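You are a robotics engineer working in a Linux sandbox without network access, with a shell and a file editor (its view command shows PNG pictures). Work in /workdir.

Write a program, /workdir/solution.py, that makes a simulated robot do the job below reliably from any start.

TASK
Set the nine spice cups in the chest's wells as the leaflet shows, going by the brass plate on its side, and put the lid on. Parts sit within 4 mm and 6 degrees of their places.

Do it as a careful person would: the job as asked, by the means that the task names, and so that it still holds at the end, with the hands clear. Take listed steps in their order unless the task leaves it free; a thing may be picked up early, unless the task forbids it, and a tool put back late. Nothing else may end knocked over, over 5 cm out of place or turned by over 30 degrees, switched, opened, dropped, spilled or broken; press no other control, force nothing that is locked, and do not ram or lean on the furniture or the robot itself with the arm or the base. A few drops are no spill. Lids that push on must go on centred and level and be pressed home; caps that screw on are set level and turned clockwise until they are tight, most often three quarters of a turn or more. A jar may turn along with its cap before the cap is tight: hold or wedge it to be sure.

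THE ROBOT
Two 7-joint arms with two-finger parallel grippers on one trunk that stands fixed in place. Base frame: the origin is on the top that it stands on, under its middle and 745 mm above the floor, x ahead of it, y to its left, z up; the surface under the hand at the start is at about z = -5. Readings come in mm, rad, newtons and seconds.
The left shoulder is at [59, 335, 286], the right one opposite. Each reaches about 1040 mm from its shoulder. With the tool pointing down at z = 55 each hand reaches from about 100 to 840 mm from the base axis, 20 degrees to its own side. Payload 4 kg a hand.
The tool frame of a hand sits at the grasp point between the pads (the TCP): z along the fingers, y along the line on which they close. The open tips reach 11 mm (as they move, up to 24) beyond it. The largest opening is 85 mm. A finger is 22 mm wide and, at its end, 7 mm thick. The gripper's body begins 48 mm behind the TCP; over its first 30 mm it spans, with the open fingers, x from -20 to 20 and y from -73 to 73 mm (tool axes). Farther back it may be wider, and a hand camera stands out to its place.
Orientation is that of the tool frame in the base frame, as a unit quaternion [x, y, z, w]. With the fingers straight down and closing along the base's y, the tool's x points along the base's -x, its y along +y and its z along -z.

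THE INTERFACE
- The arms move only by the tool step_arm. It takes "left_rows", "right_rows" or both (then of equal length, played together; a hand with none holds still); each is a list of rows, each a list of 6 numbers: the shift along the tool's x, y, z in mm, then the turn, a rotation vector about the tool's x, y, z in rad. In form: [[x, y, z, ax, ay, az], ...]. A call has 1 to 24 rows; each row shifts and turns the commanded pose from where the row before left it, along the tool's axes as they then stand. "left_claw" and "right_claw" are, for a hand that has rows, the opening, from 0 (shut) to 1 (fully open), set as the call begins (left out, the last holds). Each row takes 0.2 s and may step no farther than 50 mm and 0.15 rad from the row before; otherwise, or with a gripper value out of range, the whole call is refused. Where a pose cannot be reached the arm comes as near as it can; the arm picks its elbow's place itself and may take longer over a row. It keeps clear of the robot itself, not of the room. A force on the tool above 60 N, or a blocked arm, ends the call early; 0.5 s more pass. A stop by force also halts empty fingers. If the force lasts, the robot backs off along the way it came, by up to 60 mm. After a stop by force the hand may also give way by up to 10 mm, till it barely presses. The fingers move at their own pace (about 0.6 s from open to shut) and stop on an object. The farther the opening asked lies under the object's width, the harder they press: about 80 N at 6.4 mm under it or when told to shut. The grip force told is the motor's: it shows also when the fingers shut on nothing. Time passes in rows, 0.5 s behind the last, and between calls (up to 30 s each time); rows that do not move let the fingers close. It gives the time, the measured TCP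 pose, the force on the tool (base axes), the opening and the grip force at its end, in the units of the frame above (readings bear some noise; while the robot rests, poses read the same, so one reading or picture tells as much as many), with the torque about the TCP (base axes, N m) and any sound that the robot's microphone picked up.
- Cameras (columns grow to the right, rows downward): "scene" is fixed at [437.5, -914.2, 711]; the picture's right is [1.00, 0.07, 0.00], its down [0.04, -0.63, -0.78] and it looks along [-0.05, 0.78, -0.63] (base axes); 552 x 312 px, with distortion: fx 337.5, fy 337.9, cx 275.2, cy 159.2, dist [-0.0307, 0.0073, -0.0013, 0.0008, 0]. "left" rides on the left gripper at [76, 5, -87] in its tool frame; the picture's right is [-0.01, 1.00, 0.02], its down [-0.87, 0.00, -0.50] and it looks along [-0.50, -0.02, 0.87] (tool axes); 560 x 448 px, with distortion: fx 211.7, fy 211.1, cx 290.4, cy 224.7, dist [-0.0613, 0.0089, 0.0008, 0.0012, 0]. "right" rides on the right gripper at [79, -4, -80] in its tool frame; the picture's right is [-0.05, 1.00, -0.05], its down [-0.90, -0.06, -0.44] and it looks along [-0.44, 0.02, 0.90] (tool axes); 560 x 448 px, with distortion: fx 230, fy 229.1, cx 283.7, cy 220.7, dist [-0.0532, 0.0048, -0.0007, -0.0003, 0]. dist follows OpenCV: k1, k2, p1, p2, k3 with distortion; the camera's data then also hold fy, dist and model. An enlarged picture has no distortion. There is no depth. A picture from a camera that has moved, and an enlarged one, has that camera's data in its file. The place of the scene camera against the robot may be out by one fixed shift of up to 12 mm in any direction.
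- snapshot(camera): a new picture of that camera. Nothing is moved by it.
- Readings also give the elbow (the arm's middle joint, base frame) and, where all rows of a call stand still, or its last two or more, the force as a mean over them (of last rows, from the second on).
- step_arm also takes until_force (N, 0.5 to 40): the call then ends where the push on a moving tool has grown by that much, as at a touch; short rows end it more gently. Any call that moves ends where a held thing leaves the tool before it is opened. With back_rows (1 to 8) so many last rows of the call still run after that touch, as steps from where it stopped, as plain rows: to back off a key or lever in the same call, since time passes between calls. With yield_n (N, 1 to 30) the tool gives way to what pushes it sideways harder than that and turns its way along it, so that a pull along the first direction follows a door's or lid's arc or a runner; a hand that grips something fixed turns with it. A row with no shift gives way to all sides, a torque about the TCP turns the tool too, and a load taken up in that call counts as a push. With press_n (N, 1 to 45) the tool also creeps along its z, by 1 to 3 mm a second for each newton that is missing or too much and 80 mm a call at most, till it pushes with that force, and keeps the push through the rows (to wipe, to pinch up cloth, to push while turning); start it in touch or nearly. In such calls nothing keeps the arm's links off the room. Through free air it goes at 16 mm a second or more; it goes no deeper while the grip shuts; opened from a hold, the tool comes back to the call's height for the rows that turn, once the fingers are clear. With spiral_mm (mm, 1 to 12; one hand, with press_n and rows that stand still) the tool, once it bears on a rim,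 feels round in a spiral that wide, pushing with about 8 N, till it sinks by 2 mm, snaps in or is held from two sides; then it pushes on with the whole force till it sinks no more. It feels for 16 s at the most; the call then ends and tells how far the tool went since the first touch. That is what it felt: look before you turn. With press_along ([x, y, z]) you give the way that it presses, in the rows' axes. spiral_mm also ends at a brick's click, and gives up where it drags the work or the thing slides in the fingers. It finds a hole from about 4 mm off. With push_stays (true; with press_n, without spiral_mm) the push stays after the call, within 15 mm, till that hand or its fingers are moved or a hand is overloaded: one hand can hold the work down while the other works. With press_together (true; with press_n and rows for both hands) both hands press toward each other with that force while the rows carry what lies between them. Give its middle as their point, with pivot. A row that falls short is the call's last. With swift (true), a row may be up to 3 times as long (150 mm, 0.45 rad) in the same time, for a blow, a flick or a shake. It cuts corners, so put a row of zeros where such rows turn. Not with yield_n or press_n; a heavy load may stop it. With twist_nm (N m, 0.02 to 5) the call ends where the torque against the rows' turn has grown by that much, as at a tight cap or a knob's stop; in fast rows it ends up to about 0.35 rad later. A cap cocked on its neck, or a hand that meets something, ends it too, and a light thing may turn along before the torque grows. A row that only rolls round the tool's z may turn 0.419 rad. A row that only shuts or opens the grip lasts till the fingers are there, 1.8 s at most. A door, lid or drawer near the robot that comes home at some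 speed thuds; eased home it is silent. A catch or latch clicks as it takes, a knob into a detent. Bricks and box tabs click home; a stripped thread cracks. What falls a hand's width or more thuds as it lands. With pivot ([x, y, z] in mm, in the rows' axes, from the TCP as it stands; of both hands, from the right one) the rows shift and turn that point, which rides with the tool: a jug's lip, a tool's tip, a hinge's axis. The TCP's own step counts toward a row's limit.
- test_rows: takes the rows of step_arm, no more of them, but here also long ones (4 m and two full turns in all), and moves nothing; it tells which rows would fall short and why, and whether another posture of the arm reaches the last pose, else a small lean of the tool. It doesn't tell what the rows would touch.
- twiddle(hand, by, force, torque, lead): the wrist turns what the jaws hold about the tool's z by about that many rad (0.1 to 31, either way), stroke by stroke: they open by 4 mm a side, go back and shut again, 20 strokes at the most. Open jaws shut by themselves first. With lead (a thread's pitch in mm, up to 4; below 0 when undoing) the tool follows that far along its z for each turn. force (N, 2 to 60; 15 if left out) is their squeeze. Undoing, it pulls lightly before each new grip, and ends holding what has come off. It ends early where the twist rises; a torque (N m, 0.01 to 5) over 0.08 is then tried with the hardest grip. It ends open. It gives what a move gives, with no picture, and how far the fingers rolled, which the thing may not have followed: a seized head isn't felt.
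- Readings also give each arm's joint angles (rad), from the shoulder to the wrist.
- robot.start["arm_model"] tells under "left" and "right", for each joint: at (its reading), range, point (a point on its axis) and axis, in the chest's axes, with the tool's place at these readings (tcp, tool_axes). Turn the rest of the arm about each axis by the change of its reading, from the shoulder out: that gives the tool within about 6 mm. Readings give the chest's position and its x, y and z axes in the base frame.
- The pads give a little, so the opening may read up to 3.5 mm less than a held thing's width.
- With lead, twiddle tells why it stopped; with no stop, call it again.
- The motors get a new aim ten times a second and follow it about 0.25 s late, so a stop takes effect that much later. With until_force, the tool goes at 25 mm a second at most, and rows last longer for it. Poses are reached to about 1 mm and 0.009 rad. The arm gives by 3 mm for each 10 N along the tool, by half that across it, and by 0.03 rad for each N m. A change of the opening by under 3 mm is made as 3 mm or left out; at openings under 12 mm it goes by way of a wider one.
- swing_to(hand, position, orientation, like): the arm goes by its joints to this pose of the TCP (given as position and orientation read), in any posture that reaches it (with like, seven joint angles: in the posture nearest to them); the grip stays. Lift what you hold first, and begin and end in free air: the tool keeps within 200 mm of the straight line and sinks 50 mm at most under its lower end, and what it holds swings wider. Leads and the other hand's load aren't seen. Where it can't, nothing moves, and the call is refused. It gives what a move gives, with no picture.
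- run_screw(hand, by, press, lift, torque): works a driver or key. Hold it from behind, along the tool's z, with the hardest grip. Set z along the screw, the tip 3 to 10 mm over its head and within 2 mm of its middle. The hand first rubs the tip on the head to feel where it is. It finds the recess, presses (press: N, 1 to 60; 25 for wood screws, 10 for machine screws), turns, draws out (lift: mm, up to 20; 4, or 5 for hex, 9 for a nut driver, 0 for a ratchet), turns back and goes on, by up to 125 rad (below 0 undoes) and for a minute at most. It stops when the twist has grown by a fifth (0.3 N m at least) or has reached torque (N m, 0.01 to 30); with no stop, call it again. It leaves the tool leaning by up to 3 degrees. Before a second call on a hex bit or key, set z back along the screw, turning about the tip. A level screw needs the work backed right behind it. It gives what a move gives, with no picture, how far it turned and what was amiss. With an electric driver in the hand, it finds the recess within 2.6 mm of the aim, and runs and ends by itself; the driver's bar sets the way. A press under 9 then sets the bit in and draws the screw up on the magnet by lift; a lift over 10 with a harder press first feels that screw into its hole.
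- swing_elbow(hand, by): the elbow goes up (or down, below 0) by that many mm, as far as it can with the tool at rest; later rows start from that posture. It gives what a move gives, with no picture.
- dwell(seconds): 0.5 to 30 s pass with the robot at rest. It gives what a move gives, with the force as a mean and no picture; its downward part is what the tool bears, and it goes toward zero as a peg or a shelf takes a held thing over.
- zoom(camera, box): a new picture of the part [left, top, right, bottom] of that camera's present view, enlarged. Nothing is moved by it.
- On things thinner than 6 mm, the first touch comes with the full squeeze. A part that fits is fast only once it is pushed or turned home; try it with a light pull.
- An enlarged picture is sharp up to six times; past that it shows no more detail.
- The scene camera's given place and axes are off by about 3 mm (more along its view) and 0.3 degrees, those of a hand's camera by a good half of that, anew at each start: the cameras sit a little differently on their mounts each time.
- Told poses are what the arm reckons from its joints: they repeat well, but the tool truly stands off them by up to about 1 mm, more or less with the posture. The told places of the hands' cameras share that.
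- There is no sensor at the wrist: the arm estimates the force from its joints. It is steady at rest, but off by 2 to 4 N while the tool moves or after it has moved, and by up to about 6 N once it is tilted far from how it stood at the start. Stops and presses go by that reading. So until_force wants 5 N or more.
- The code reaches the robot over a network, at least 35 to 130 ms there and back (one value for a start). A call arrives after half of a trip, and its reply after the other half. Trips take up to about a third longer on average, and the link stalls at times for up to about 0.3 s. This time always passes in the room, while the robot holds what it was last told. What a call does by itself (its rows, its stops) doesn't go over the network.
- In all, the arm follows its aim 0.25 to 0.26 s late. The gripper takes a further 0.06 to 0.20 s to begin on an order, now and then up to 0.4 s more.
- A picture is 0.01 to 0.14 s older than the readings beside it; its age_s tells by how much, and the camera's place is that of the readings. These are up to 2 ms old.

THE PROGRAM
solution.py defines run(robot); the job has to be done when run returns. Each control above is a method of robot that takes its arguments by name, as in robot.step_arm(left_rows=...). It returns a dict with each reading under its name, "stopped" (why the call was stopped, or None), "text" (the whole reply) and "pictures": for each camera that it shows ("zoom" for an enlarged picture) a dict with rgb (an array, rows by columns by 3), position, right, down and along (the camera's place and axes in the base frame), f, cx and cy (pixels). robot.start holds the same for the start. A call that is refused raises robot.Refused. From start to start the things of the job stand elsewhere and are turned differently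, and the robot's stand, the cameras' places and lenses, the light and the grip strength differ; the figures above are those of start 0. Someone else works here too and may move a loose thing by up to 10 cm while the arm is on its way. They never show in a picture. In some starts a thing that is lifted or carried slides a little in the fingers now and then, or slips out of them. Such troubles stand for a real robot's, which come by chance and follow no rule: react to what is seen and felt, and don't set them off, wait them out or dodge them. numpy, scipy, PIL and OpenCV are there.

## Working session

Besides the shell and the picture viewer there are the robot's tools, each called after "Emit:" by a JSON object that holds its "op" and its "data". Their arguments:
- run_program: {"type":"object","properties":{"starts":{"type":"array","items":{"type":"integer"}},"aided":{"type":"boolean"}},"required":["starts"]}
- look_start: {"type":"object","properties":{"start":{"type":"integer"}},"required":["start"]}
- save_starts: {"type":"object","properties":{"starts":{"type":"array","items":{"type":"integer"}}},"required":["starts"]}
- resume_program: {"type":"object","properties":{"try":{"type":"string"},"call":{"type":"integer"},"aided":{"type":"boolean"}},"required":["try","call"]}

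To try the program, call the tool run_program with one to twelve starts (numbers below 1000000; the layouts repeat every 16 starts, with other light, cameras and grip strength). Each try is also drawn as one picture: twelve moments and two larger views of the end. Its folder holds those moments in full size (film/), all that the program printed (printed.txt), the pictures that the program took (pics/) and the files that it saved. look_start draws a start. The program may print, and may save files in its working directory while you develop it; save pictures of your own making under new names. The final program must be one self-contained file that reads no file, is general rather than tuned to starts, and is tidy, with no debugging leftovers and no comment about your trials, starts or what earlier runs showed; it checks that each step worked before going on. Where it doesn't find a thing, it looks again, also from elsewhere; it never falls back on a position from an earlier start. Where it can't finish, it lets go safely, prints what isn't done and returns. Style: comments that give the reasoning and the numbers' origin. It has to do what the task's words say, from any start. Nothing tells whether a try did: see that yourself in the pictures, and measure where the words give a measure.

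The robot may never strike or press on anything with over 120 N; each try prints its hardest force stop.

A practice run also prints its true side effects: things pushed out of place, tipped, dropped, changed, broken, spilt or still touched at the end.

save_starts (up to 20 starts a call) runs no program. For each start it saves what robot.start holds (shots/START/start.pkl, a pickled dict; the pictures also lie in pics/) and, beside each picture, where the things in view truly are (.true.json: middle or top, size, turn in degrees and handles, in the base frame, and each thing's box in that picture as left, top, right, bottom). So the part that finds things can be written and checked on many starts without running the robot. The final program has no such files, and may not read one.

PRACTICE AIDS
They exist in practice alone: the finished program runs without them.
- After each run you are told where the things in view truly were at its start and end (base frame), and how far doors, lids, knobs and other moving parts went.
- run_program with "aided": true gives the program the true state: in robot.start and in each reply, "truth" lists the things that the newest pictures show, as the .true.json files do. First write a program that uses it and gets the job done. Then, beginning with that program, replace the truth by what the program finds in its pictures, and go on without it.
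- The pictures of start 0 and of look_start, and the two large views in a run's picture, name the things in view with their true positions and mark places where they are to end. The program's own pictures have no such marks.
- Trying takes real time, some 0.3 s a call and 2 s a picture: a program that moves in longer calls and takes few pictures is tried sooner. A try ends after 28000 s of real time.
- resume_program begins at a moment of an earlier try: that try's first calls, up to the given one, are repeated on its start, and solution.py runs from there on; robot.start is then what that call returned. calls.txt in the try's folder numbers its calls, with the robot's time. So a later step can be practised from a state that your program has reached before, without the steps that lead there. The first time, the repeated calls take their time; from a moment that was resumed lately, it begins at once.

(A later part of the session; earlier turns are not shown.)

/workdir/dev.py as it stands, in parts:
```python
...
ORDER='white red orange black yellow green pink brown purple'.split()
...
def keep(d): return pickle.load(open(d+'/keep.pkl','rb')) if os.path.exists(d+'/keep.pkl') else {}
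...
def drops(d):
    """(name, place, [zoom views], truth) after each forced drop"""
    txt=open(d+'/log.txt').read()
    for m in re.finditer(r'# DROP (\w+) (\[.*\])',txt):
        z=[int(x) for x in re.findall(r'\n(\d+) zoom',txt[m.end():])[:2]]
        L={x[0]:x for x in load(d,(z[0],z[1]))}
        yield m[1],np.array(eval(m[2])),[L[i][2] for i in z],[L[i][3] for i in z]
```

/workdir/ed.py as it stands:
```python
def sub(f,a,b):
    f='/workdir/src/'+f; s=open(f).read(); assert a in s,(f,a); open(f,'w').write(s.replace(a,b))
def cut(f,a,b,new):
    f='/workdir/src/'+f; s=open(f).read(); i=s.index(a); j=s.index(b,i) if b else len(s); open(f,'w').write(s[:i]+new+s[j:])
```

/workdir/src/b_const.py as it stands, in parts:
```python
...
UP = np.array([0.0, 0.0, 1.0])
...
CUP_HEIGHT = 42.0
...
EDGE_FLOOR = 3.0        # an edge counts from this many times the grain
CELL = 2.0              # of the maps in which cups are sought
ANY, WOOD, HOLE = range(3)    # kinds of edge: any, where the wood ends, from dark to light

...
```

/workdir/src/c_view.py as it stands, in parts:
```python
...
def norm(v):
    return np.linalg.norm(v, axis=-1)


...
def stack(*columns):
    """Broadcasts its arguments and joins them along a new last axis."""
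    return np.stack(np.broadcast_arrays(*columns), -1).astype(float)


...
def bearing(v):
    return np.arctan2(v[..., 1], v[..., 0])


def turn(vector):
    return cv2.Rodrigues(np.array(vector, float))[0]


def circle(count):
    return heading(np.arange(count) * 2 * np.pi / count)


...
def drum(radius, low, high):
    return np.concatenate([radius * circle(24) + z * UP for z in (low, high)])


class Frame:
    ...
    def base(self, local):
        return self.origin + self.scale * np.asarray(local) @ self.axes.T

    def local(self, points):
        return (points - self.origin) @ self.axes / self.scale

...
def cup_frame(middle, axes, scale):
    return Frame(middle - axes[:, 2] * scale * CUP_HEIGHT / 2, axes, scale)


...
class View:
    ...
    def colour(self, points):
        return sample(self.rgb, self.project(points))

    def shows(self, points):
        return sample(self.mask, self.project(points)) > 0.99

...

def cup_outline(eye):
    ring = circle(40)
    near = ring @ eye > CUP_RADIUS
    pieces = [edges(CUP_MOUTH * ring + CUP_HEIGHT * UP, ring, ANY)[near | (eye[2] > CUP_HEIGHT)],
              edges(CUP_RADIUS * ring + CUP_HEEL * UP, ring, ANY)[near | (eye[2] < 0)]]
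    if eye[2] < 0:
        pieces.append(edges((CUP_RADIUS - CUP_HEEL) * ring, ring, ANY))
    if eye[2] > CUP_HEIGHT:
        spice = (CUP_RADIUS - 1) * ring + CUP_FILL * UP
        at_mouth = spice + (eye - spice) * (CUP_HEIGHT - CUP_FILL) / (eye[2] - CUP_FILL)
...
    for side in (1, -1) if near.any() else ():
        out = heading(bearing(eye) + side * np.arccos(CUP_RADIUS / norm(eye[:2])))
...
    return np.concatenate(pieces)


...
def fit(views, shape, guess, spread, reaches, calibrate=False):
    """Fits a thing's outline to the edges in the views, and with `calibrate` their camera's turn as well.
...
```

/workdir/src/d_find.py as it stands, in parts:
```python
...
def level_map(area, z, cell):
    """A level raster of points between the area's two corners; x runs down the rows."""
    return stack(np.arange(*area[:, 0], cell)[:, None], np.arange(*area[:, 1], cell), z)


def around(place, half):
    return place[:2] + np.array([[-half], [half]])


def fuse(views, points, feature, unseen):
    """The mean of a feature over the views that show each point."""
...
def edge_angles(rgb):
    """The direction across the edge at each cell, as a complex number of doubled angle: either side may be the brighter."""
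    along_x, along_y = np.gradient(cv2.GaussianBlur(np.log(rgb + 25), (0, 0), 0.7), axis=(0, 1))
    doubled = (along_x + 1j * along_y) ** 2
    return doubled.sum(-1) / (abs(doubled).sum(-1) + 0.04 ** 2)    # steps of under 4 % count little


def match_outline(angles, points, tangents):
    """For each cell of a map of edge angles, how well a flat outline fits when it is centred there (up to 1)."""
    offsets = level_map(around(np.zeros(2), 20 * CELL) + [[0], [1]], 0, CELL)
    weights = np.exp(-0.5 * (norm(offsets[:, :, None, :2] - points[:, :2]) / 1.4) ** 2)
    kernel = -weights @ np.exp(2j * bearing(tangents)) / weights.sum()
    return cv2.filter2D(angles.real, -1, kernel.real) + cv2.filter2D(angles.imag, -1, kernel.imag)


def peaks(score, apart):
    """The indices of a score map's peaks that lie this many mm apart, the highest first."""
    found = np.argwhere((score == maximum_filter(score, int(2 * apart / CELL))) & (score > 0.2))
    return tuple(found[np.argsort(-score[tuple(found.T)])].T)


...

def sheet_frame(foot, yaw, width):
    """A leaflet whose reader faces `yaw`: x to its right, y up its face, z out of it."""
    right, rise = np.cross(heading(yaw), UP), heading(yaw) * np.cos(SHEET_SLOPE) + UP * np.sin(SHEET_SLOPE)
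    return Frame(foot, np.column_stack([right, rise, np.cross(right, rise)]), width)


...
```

```bash
cd /workdir && cat > tmp/t.py <<'EOF'
from ed import *
cut('d_find.py','def match_outline(','def sheet_frame(','''def peaks(score, width):
    """The indices of the peaks that top a window this many cells wide, the highest first."""
    found = np.argwhere((score == maximum_filter(score, int(width))) & (score > 0.2))
    return tuple(found[np.argsort(-score[tuple(found.T)])].T)


def seek_rings(views, area, z, radius):
    """The middles of level rings at this height, with their scores, the clearest first."""
    cell = 2.0
    points = level_map(area, z, cell)
    offsets = level_map(around(np.zeros(2), 18 * cell) + [[0], [1]], 0, cell)
    ring = np.exp(-0.5 * ((norm(offsets) - radius) / 1.3) ** 2)
    kernel = ring / ring.sum() * np.exp(2j * bearing(offsets))

    def roundness(rgb):
        angles = edge_angles(rgb)
        return cv2.filter2D(angles.real, -1, kernel.real) + cv2.filter2D(angles.imag, -1, kernel.imag)

    score = fuse(views, points, roundness, 0)
    best = peaks(score, 2.2 * radius / cell)
    return points[best], score[best]


def seek_fallen(views, place, half, scale):
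    """Likely frames of cups in any attitude round a place on the table, up to the height of one cup on another."""
    cell, rim = 3.0, 12    # a cup reaches 12 cells from its middle
    space = np.stack([level_map(around(place, half + rim * cell), place[2] + cell * k, cell) for k in range(7 - rim, 26 + rim)])
    angles = [np.array([edge_angles(view.colour(level)) * view.shows(level) for level in space], np.complex64) for view in views]
    middles = space[rim:-rim, rim:-rim, rim:-rim]
    best, attitude = np.zeros(middles.shape[:3]), np.zeros(middles.shape)
    for lean in np.radians(np.arange(0, 91, 15)):
        for way in circle(int(23.5 * np.sin(lean)) + 1):
            cup, score = cup_frame(np.zeros(3), turn(lean * way), scale), 0
            for view, seen in zip(views, angles):
                eye = view.camera.origin - place
                outline = cup_outline(cup.local(eye), bare=True)[::2]
                tangents = outline[:, 3:6] @ cup.axes.T
                wanted = np.exp(-2j * bearing(tangents - eye * tangents[:, 2:] / eye[2])) / -len(outline) / len(views)
                shifted = np.lib.stride_tricks.sliding_window_view(seen, best.shape)
                for (x, y, z), angle in zip(np.rint(cup.base(outline[:, :3]) / cell).astype(int) + rim, wanted.tolist()):
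                    score += (shifted[z, x, y] * angle).real
            attitude[score > best] = lean * way
            best = np.maximum(best, score)
    found = peaks(best, 5)
    seek_fallen.scores = best[found]
    return [cup_frame(middle, turn(vector), scale) for middle, vector in zip(middles[found], attitude[found])]


''')
sub('b_const.py','CELL = 2.0              # of the maps in which cups are sought\n','')
sub('c_view.py','def cup_outline(eye):\n','def cup_outline(eye, bare=False):\n    """Rim, heel and sides; unless `bare`, also the edge of the base or of the spice, whichever shows."""\n')
sub('c_view.py','    if eye[2] < 0:\n','    if eye[2] < 0 and not bare:\n')
sub('c_view.py','    if eye[2] > CUP_HEIGHT:\n','    if eye[2] > CUP_HEIGHT and not bare:\n')
EOF
python3 - < tmp/t.py
cat > tmp/t2.py <<'EOF'
from dev import *
ims=[]; store=[]
mid=lambda f:f.base(21*UP)
for s in (14,15,16):
    d=f'runs/011_start{s}'; K=keep(d); sc=K['scale']
    for k,at,views,Ts in drops(d):
        T=Ts[-1]; t0=time.time(); others=np.array([T[n]['centre'] for n in ORDER if n!=k]); c=np.array(T[k]['centre'])
        C=seek_fallen(views,np.r_[at[:2],K['table']],150,sc); t1=time.time()
        ok=lambda f: norm(others-mid(f)).min()>40*sc and f.base(drum(25,0,42))[:,2].min()>K['table']-6
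        C=[(f,x) for f,x in zip(C,seek_fallen.scores) if ok(f)]; store.append(C[:20])
        R=[]
        for f,x in C[:5]:
            f2,s2=fit(views,lambda e:cup_outline(e,True),f,[3,3,3,.15,.15,0,0],(4,2.5,1.5))
            R.append((round(x,2),round(s2,2),round(norm(mid(f2)-c)),round(np.degrees(f2.lean))))
        print(s,k,T[k]['tilt'],str(np.array(R).round(2).tolist()).replace('.0','').replace(', ',' '),round(t1-t0,1))
pickle.dump([[(f.origin,f.axes,f.scale,x) for f,x in C] for C in store],open('tmp/cands.pkl','wb'))
EOF
python3 - < tmp/t2.py
```

```text
14 black 75 [[0.67 0.47 4 12] [0.61 0.5 20 91] [0.56 0.38 93 34] [0.52 0.25 63 8] [0.49 0.38 60 29]] 5.5
14 green 0 [[0.77 0.4 138 3] [0.76 0.56 120 18] [0.72 0.46 137 6] [0.71 0.38 127 2] [0.69 0.92 2 0]] 5.8
14 pink 90 [[0.48 0.43 19 45] [0.43 0.55 19 28] [0.42 0.36 6 45] [0.42 0.55 16 30] [0.4 0.37 37 42]] 5.4
14 brown 31 [[0.79 0.61 79 19] [0.73 0.58 102 27] [0.66 0.88 2 32] [0.6 0.33 113 46] [0.6 0.52 17 18]] 4.4
15 black 0 [[0.79 0.51 91 33] [0.74 0.66 106 16] [0.62 0.86 1 0] [0.61 0.5 15 3] [0.58 0.55 18 38]] 4.5
15 yellow 90 [[0.78 0.44 75 7] [0.56 0.4 156 14] [0.56 0.48 4 13] [0.41 0.36 28 90] [0.41 0.36 51 89]] 3.6
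15 green 29 [[0.8 0.51 94 14] [0.78 0.64 99 27] [0.67 0.97 0 29] [0.65 0.28 89 15] [0.64 0.55 11 14]] 3.1
15 pink 180 [[0.88 0.77 96 27] [0.85 0.6 26 4] [0.85 0.7 21 28] [0.84 0.7 8 4] [0.83 0.76 14 31]] 3.8
15 brown 33 [[0.85 0.77 141 15] [0.81 0.72 64 17] [0.79 0.51 59 15] [0.75 0.63 91 17] [0.67 0.45 89 15]] 3.7
15 purple 0 [[0.89 0.69 3 8] [0.89 0.66 10 9] [0.85 0.85 4 12] [0.52 0.38 89 23] [0.5 0.47 84 3]] 3.2
16 black 0 [[0.82 0.68 95 18] [0.81 0.49 90 15] [0.8 0.57 78 11] [0.8 0.55 117 16] [0.71 0.55 108 21]] 3.9
16 green 90 [[0.8 0.61 66 15] [0.75 0.72 120 20] [0.74 0.48 14 3] [0.71 0.45 4 3] [0.67 0.41 54 22]] 4.4
16 pink 0 [[0.73 0.91 2 0] [0.73 0.49 17 15] [0.71 0.49 22 7] [0.59 0.48 170 11] [0.58 0.6 51 16]] 4.5
16 brown 0 [[0.8 0.67 77 16] [0.66 0.5 62 15] [0.64 0.55 74 2] [0.63 0.4 98 28] [0.62 0.44 107 5]] 3.6
16 purple 90 [[0.59 0.53 262 30] [0.55 0.44 262 31] [0.49 0.47 270 10] [0.43 0.54 48 77] [0.42 0.55 21 1]] 3.1
```

```bash
cd /workdir && ls -la . src && cat build.sh && wc -l src/*.py && cat src/a_head.py src/b_const.py src/c_view.py
```

```text
.:
total 144
drwxr-xr-x 10 agent agent  4096 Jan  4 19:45 .
drwxr-xr-x 22 root  root   4096 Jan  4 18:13 ..
drwxr-xr-x  2 agent agent  4096 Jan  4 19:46 __pycache__
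-rwxr-xr-x  1 agent agent   135 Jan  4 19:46 build.sh
-rw-r--r--  1 agent agent  2955 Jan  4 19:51 dev.py
-rw-r--r--  1 agent agent   259 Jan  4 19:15 ed.py
-rw-r--r--  1 agent agent   684 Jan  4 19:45 errs.py
-rw-r--r--  1 agent agent  2387 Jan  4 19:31 events.py
-rw-r--r--  1 agent agent   693 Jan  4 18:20 geo.py
-rwxr-xr-x  1 agent agent   403 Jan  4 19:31 lg.sh
-rw-r--r--  1 agent agent  1052 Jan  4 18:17 mont.py
drwxr-xr-x  2 agent agent  4096 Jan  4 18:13 pics
drwxr-xr-x 34 agent agent  4096 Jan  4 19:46 runs
drwxr-xr-x 18 agent agent  4096 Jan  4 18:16 shots
-rw-r--r--  1 agent agent 69886 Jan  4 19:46 solution.py
drwxr-xr-x  2 agent agent  4096 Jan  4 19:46 src
drwxr-xr-x  2 agent agent  4096 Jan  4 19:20 src_bak1
drwxr-xr-x  3 agent agent  4096 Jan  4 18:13 start0
drwxr-xr-x  2 agent agent  4096 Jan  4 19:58 tmp

src:
total 128
drwxr-xr-x  2 agent agent  4096 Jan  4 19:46 .
drwxr-xr-x 10 agent agent  4096 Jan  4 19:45 ..
-rw-r--r--  1 agent agent   903 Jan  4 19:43 a_head.py
-rw-r--r--  1 agent agent  7807 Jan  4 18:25 aided0.py
-rw-r--r--  1 agent agent  3374 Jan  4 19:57 b_const.py
-rw-r--r--  1 agent agent 15413 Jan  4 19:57 c_view.py
-rw-r--r--  1 agent agent 10401 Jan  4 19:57 d_find.py
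-rw-r--r--  1 agent agent  8983 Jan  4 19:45 e_arm.py
-rw-r--r--  1 agent agent  8545 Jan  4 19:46 f_bench.py
-rw-r--r--  1 agent agent  8698 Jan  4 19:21 g_survey.py
-rw-r--r--  1 agent agent 10592 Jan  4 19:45 h_job.py
-rw-r--r--  1 agent agent  3968 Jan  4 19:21 logger.py
-rw-r--r--  1 agent agent  4289 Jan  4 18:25 motion0.py
-rw-r--r--  1 agent agent  1254 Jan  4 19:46 run_drops.py
-rw-r--r--  1 agent agent    81 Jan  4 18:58 run_survey.py
-rw-r--r--  1 agent agent  5073 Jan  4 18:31 stick.py
#!/bin/bash
cd /workdir && cat src/[a-z]_*.py $@ src/logger.py > solution.py && python3 -m py_compile solution.py && wc -l solution.py
   21 src/a_head.py
  129 src/aided0.py
   54 src/b_const.py
  340 src/c_view.py
  206 src/d_find.py
  176 src/e_arm.py
  163 src/f_bench.py
  152 src/g_survey.py
  207 src/h_job.py
   64 src/logger.py
   83 src/motion0.py
   25 src/run_drops.py
    5 src/run_survey.py
   90 src/stick.py
 1715 total
"""Sets nine spice cups into the wells of a chest as its leaflet shows, and puts the lid on.

The hand cameras find the chest, the lid, the leaflet and the cups, and read the leaflet's plan.
A cup has under 1 mm of play in its well, less than the cameras' mounts are out. So the cameras
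are first calibrated on the chest, and each part is measured against its seat in one and the same
picture just before it goes in.

Units are mm, rad and N, in the base frame unless said otherwise. A "pose" of a hand is
[x, y, z, yaw, tilt]: the TCP, a turn about the vertical, and a lean about the jaws' closing line.
"""
import copy
import functools
import itertools

import cv2
import numpy as np
from scipy.ndimage import gaussian_filter1d, maximum_filter
from scipy.optimize import least_squares, linear_sum_assignment, minimize
from scipy.spatial import ConvexHull
from scipy.spatial.transform import Rotation

HANDS = ("left", "right")
UP = np.array([0.0, 0.0, 1.0])
MAX_GAP = 85.0
REACH = np.array([[-60.0, -860.0], [860.0, 860.0]])    # corners of the area that the hands can get to

# The set's proportions as enlarged pictures show them, given for wells 64 mm apart. Its real size
# differs by some percent, so one common scale is measured on the chest.
PITCH = 64.0
HALF_SIDE = 108.0       # of chest and lid alike
CHEST_TOP = 27.3
LEDGE = 22.0            # the step round the chest on which the lid rests
WELL_RADIUS = 25.95
WELL_FLOOR = 6.0
CUP_RADIUS = 25.0
CUP_HEIGHT = 42.0
CUP_MOUTH = 24.3        # radius of the rim, which is rolled inward
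CUP_HEEL = 2.6          # height of the bevel round its foot
CUP_FILL = 26.4         # where the spice meets the wall
LID_INSIDE = 94.3       # half the width of its window
LID_TOP = 36.3
KNOB_RADIUS = 13.0
KNOB_TOP = 59.0
# The wells in the leaflet's reading order, which is also the order of its steps. The leaflet draws
# the chest with the brass plate toward the reader; that side is -y here.
WELLS = np.array([[column, -row, 0] for row in (-1, 0, 1) for column in (-1, 0, 1)]) * PITCH

# The leaflet stands leaning back. Places on it are in sheet widths, from the middle of its lower edge.
SHEET_SLOPE = np.radians(60)
SHEET_HEIGHT = 0.72
PLAN = (0.304, 0.148, 0.124, 0.124, 0.5)    # the view from above: middle, half sizes, darkness
PRINT = (PLAN, (0.284, 0.306, 0.155, 0.018, 0.3), (-0.26, 0.683, 0.21, 0.022, 0.35),    # plan and headings
         (0.085, 0.62, 0.385, 0.02, 0.25), (-0.06, 0.163, 0.135, 0.118, 0.55),          # parts lists, result
         (-0.36, 0.455, 0.092, 0.074, 0.65), (-0.12, 0.448, 0.092, 0.078, 0.3),         # the five steps
         (0.12, 0.448, 0.092, 0.078, 0.33), (0.36, 0.448, 0.092, 0.078, 0.35), (-0.36, 0.131, 0.095, 0.09, 0.28))

WHITE = 200.0           # pictures are scaled so that the table has this grey
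EDGE_FLOOR = 3.0        # an edge counts from this many times the grain
ANY, WOOD, HOLE = range(3)    # kinds of edge: any, where the wood ends, from dark to light

# The hand as balls (middle in the tool's axes, radius): fingers and what they hold, then body, camera and wrist.
FINGERS = np.array([[0, 42, -10, 16], [0, -42, -10, 16], [0, 0, 20, 27]], float)
WRIST = np.array([[0, 50, -62, 23], [0, -50, -62, 23], [0, 0, -100, 42], [85, 0, -98, 32], [50, 30, -160, 32],
                  [50, -30, -160, 32], [0, 0, -170, 50], [0, 0, -240, 52], [0, 0, -310, 60]], float)
PAD_CORNER = (9.0, 42.6, 10.3)    # the near inner corner of an open pad, as a well-placed camera sees it
MAST = ((0, 0, 55, 150), (-30, 0, 25, 900))    # the robot's middle column and its pole: x, y, radius, height
YAWS = np.radians(np.arange(0, 360, 7.5))
# A lean lets the hand reach nearer and farther. It is limited by the camera on one side, the pads on the other.
TILTS = np.radians([0, -10, 10, -20, 20, -28, -36])
# Places to look round from (bearing and distance from the shoulder, roll, tilt), well above the 290 mm of the leaflet.
LOOKOUT_HEIGHT = 430.0
LOOKOUTS = ((-0.17, 325, 2.2, 0), (-0.17, 325, 0, -0.3), (-0.17, 325, -2.2, 0), (0.35, 290, -1.3, -0.3),
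            (0.35, 290, 1.3, -0.3), (-0.35, 370, 1.0, -0.4))
HEADROOM = 18.0         # between a carried part and the cups under it
TOUCH = 7.0             # a push that is surely more than the 4 N by which the force reading wanders


class Setback(Exception):
    """A step did not work out; the caller looks again and tries anew."""


# ---------------------------------------------------------------------------------- geometry

def wrap(angle, period=2 * np.pi):
    return (angle + period / 2) % period - period / 2


def norm(v):
    return np.linalg.norm(v, axis=-1)


def unit(v):
    return v / np.maximum(norm(v), 1e-9)[..., None]


def stack(*columns):
    """Broadcasts its arguments and joins them along a new last axis."""
    return np.stack(np.broadcast_arrays(*columns), -1).astype(float)


def grid(*axes):
    """All combinations of the given values, one to a row."""
    return stack(*np.meshgrid(*axes, indexing="ij")).reshape(-1, len(axes))


def heading(angle):
    return stack(np.cos(angle), np.sin(angle), 0)


def bearing(v):
    return np.arctan2(v[..., 1], v[..., 0])


def turn(vector):
    return cv2.Rodrigues(np.array(vector, float))[0]


def circle(count):
    return heading(np.arange(count) * 2 * np.pi / count)


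def square(half, z, count, span=0.9):
    """Points on the four sides of a level square, and the outward direction at each."""
    out = np.repeat(circle(4), count, 0)
    along = np.tile(np.linspace(-span, span, count), 4)[:, None]
    return half * (out + along * np.cross(UP, out)) + z * UP, out


def block(low, high):
    return grid(*np.linspace(low, high, 5).T)


def drum(radius, low, high):
    return np.concatenate([radius * circle(24) + z * UP for z in (low, high)])


class Frame:
    """Where a thing is: its origin, its axes (as columns) and its scale."""

    def __init__(self, origin, axes, scale=1.0):
        self.origin, self.axes, self.scale = np.array(origin, float), axes, scale
        self.yaw = bearing(axes[:, 1]) - np.pi / 2
        self.lean = np.arccos(np.clip(axes[2, 2], -1, 1))

    @staticmethod
    def upright(place, z, yaw, scale):
        return Frame([*place[:2], z], turn(yaw * UP), scale)

    def base(self, local):
        return self.origin + self.scale * np.asarray(local) @ self.axes.T

    def local(self, points):
        return (points - self.origin) @ self.axes / self.scale

    def stepped(self, step):
        """After a shift, a turn (both in its own axes) and perhaps a growth."""
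        return Frame(self.origin + self.axes @ step[:3], self.axes @ turn(step[3:6]), self.scale * (1 + sum(step[6:])))

    def lifted(self, by):
        return Frame(self.origin + by * UP, self.axes, self.scale)

    def carried(self, before, after):
        """After a ride with a frame that goes from `before` to `after`."""
        return Frame(after.base(before.local(self.origin)), after.axes @ before.axes.T @ self.axes, self.scale)


def cup_frame(middle, axes, scale):
    return Frame(middle - axes[:, 2] * scale * CUP_HEIGHT / 2, axes, scale)


def tool_axes(pose):
    """The tool's x, y and z as columns. With yaw and tilt 0 they are -x, +y and -z of the base."""
    ahead, tilt = heading(pose[..., 3]), pose[..., 4, None]
    return np.stack([-ahead * np.cos(tilt) - UP * np.sin(tilt), np.cross(UP, ahead),
                     ahead * np.sin(tilt) - UP * np.cos(tilt)], -1)


def tool_frame(pose):
    return Frame(pose[:3], tool_axes(pose))


def on_tool(pose, points):
    """Where points that are given in the tool's axes come to be at each pose."""
    return pose[..., None, :3] + points @ np.swapaxes(tool_axes(pose), -1, -2)


def raised(pose, by):
    return pose + stack(0, 0, by, 0, 0)


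def tip_reach(gap):
    """How far the fingertips reach beyond the TCP: they swing on an arc from 11 mm (open) to 24 mm (shut)."""
    return 24 - 13 * (gap / MAX_GAP) ** 2


# ---------------------------------------------------------------------------------- pictures

class View:
    """A picture from a hand's camera, with a mask for what the hand itself covers."""

    def __init__(self, picture, hand, tool, gap, mount):
        self.hand, self.tool = hand, tool
        self.rgb = np.array(picture["rgb"], np.float32)
        self.size = np.array(self.rgb.shape[1::-1])
        self.focal = np.array([picture["f"], picture.get("fy", picture["f"])])
        self.centre = np.array([picture["cx"], picture["cy"]])
        self.dist = picture.get("dist", np.zeros(5))
        axes = np.column_stack([picture[key] for key in ("right", "down", "along")])
        self.told = Frame(picture["position"], Rotation.from_matrix(axes).as_matrix())
        self.remount(mount)
        self.mask = np.pad(np.ones(self.size[::-1] - 8, np.float32), 4)
        tip = tip_reach(gap)
        pad = block((-12.5, gap / 2 - 0.5, -60), (11, gap / 2 + 11, tip + 2))
        links = np.r_[block((-21, gap / 2, tip - 45), (21, gap / 2 + 28, tip - 36)), block((-21, 11, -90), (21, 78, -62))]
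        palm = block((-22, 0, -90), (22, 40, -52))
        self.cover([tool.base(half * [1, side, 1]) for half in (pad, links, palm) for side in (1, -1)])

    def grain(self):
        """The strength of the edges that noise makes; most of a picture is plain."""
        return np.median(norm(gaussian_filter1d(cv2.blur(self.rgb, (5, 1)), 0.8, axis=0, order=1)))

    def remount(self, mount):
        """Corrects the told camera by a shift and a turn about the TCP, both in the tool's axes."""
        self.mount, self.camera = mount, self.told.carried(self.tool, self.tool.stepped(mount))

    def cover(self, bodies):
        """Masks what lies behind these convex bodies, each given by points on it."""
        self.mask = self.mask.copy()
        for body in bodies:
            cv2.fillConvexPoly(self.mask, cv2.convexHull(np.rint(self.project(body)).astype(np.int32)), 0)
        return self

    def without(self, bodies):
        return copy.copy(self).cover(bodies)

    def unmasked(self):
        view = copy.copy(self)
        view.mask = np.ones_like(self.mask)
        return view

    def project(self, points):
        seen = self.camera.local(points)
        # Beyond 68 degrees off the axis (slope 2.5) all is out of the picture and the lens model void.
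        depth = np.maximum(seen[..., 2], np.hypot(seen[..., 0], seen[..., 1]) / 2.5 + 1e-6)
        x, y = seen[..., 0] / depth, seen[..., 1] / depth
        k1, k2, p1, p2, k3 = self.dist
        r2 = x * x + y * y
        gain = 1 + r2 * (k1 + r2 * (k2 + r2 * k3))
        return self.centre + self.focal * stack(x * gain + 2 * p1 * x * y + p2 * (r2 + 2 * x * x),
                                                y * gain + 2 * p2 * x * y + p1 * (r2 + 2 * y * y))

    def colour(self, points):
        return sample(self.rgb, self.project(points))

    def shows(self, points):
        return sample(self.mask, self.project(points)) > 0.99

    def brightest(self, points):
        """The typical colour of the brighter half of the points: that of table or paper, if they show."""
        shown = self.shows(points)
        colours = self.colour(points[shown] if shown.any() else points)
        return np.median(colours[colours.sum(1) >= np.median(colours.sum(1))], 0) + 1

    def box(self, points):
        """The part of the picture that holds the points, as the zoom wants it."""
        at = self.project(points).reshape(-1, 2)
        half = np.clip((np.ptp(at, axis=0) / self.size).max(), 1 / 6, 0.98) * self.size / 2
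        middle = np.clip((at.min(0) + at.max(0)) / 2, half, self.size - half - 1)
        return [int(v) for v in (*(middle - half), *(middle + half))]


def sample(image, at):
    """The image, interpolated at these pixel places."""
    flat = np.asarray(at, np.float32).reshape(-1, 2)
    sheet = np.resize(flat, (len(flat) // 512 + 1, 512, 2))    # cv2.remap takes under 32768 columns and rows
    values = cv2.remap(image, sheet, None, cv2.INTER_LINEAR, borderMode=cv2.BORDER_REPLICATE)
    return values.reshape(-1, *image.shape[2:])[:len(flat)].reshape(at.shape[:-1] + image.shape[2:])


def redness(rgb):
    """About 0.27 on the wood and 0 on the grey table, in light or shadow alike."""
    return (rgb[..., 0] - rgb[..., 1]) / (rgb[..., 0] + rgb[..., 1] + 10)


# ---------------------------------------------------------------------------------- measuring by outlines

def edges(points, outward, kind, tangents=None):
    """A piece of outline, a row for each point: place, tangent (level unless given), outward direction, kind."""
    tangents = np.cross(UP, outward) if tangents is None else tangents
    return np.column_stack([*np.broadcast_arrays(points, tangents, outward), np.broadcast_to(kind, len(points))])


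def wood_outline(eye, top):
    """Chest or lid against the table: the lower edge of the sides that face the eye, the upper edge of the others."""
    points, out = square(HALF_SIDE, top, 24)
    points[out @ eye > HALF_SIDE, 2] = 0
    return edges(points, out, WOOD)


def chest_outline(eye, filled=()):
    """The chest's outline and its wells. Of the `filled` wells the cups' rims show instead, and hide what is behind."""
    ring, top = circle(28), WELL_FLOOR + CUP_HEIGHT
    wells = [edges(well + CHEST_TOP * UP + WELL_RADIUS * ring, ring, HOLE) for well in WELLS]
    outline = np.concatenate([wood_outline(eye, LEDGE), *wells])
    points = outline[:, :3]
    sight = np.linspace(points, points + (eye - points) * (top - points[:, 2:]) / (eye[2] - points[:, 2:]), 8)
    hidden = (norm((sight[:, :, None] - WELLS[list(filled)])[..., :2]) < CUP_RADIUS + 2).any((0, 2))
    return np.concatenate([outline[~hidden], *(edges(WELLS[k] + top * UP + CUP_MOUTH * ring, ring, ANY) for k in filled)])


def lid_outline(eye):
    window, out = square(LID_INSIDE, LID_TOP, 24)
    return np.concatenate([wood_outline(eye, LID_TOP), edges(window, -out, ANY)])


def cup_outline(eye, bare=False):
    """Rim, heel and sides; unless `bare`, also the edge of the base or of the spice, whichever shows."""
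    ring = circle(40)
    near = ring @ eye > CUP_RADIUS
    pieces = [edges(CUP_MOUTH * ring + CUP_HEIGHT * UP, ring, ANY)[near | (eye[2] > CUP_HEIGHT)],
              edges(CUP_RADIUS * ring + CUP_HEEL * UP, ring, ANY)[near | (eye[2] < 0)]]
    if eye[2] < 0 and not bare:
        pieces.append(edges((CUP_RADIUS - CUP_HEEL) * ring, ring, ANY))
    if eye[2] > CUP_HEIGHT and not bare:
        spice = (CUP_RADIUS - 1) * ring + CUP_FILL * UP
        at_mouth = spice + (eye - spice) * (CUP_HEIGHT - CUP_FILL) / (eye[2] - CUP_FILL)
        pieces.append(edges(spice, ring, HOLE)[norm(at_mouth[:, :2]) < CUP_MOUTH - 1.5])
    for side in (1, -1) if near.any() else ():
        out = heading(bearing(eye) + side * np.arccos(CUP_RADIUS / norm(eye[:2])))
        pieces.append(edges(CUP_RADIUS * out + np.linspace(0.15, 0.85, 8)[:, None] * CUP_HEIGHT * UP, out, ANY, UP))
    return np.concatenate(pieces)


def pad_outline(eye):
    """The dark pads of the open hand in the tool's frame: their ends, and their lower edges, which toe in by 3 degrees."""
    share, (x, y, z) = np.linspace(0.2, 0.8, 8), np.eye(3)
    top, half_gap, end = PAD_CORNER
    return np.concatenate([piece for side in (1, -1) for piece in (
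        edges(stack(top, side * (half_gap + 7 * share), end), z, ANY, y),
        edges(stack(top - 22 * share, side * half_gap, end), -side * y, HOLE, x),
        edges(stack(top - 22, side * (half_gap + 1.8 * share), end - 36 * share), -side * y, HOLE, z))])


def find_edges(view, frame, outline, reach):
    """Seeks the picture's edge within `reach` mm across each point of an outline.

    Gives the edges' pixel places, the normals there, and which of the points have a clear edge.
    """
    points, kinds = frame.base(outline[:, :3]), outline[:, 9]
    at = view.project(points)
    along = unit(view.project(frame.base(outline[:, :3] + outline[:, 3:6] / 2)) - at)
    normals = along[:, ::-1] * [1, -1]
    normals[((view.project(frame.base(outline[:, :3] + outline[:, 6:9])) - at) * normals).sum(1) < 0] *= -1
    span = np.clip(reach * view.focal[0] / view.camera.local(points)[:, 2], 1.5, 80)
    steps = np.arange(-np.ceil(span.max()) - 3, np.ceil(span.max()) + 3.1, 0.5)
    lines = at[:, None] + steps[:, None] * normals[:, None]
    # Five parallel lines are averaged against the grain.
    profile = np.mean([sample(view.rgb, lines + k * along[:, None]) for k in range(-2, 3)], 0)
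    slope = 2 * gaussian_filter1d(profile, 1.4, axis=1, order=1)
    strength = norm(slope)
    strength[kinds == HOLE] = slope[kinds == HOLE].sum(-1) / np.sqrt(3)
    # The wood ends where its redness falls off; this tells its outline from that of its shadow.
    fall = -2 * gaussian_filter1d(redness(profile), 2.0, axis=1, order=1)
    strength[kinds == WOOD] *= np.clip(fall[kinds == WOOD] / 0.02 - 0.3, 0, 1)
    peak = (strength[:, 1:-1] >= strength[:, :-2]) & (strength[:, 1:-1] > strength[:, 2:])
    off = steps[1:-1] / span[:, None]
    worth = np.where(peak & (abs(off) <= 1), strength[:, 1:-1] * (1 - 0.6 * off ** 2), 0)
    best, rows = worth.argmax(1) + 1, np.arange(len(at))
    before, top, after = (strength[rows, best + k] for k in (-1, 0, 1))
    between = np.clip(0.5 * (after - before) / np.maximum(2 * top - before - after, 1e-6), -1, 1)
    return at + (steps[best] + 0.5 * between)[:, None] * normals, normals, worth.max(1) > EDGE_FLOOR * view.grain


def fit(views, shape, guess, spread, reaches, calibrate=False):
    """Fits a thing's outline to the edges in the views, and with `calibrate` their camera's turn as well.

    shape(eye) gives the outline in the thing's own frame. `spread` says how far it is expected from
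    `guess` (shift, turn, growth), and `reaches` are the shrinking search widths. Gives its frame and
    the share of its visible outline that has an edge where it should.
    """
    spread = np.r_[spread, [np.radians(0.2) * calibrate] * 3]    # the task's figure for a hand camera's axes
    freedom = np.diag(spread)[spread > 0]

    def settle(step):
        change = step @ freedom
        for view in views if calibrate else ():
            view.remount(np.r_[view.mount[:3], change[7:]])
        return guess.stepped(change[:7])

    def misses(step):
        frame = settle(step)
        return np.concatenate([((view.project(frame.base(points)) - found) * gauge).sum(1)
                               for view, points, found, gauge in matches])

    def costs(step):
        miss, soft = misses(step), max(0.6, reach / 4)    # wrong edges miss by more than `soft` and count little
        return np.r_[np.sign(miss) * soft * np.sqrt(np.log1p((miss / soft) ** 2)), step]

    step = np.zeros(len(freedom))
    for reach in reaches:
        frame, matches, sought = settle(step), [], 0
        for view in views:
            outline = shape(frame.local(view.camera.origin))
            outline = outline[view.shows(frame.base(outline[:, :3]))]
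            if len(outline):
                found, normals, clear = find_edges(view, frame, outline, reach)
                # Misses count in pixels, but the models themselves are only good to about 0.4 mm.
                pixels = np.maximum(0.4 * view.focal[0] / view.camera.local(frame.base(outline[:, :3]))[:, 2:], 1)
                matches.append((view, outline[clear, :3], found[clear], (normals / pixels)[clear]))
                sought += len(outline)
        if sum(len(match[1]) for match in matches) < 12:
            return guess, 0.0
        step = least_squares(costs, step, method="lm", xtol=1e-4, ftol=1e-5).x
    return settle(step), (abs(misses(step)) < 1.3).sum() / sought
```

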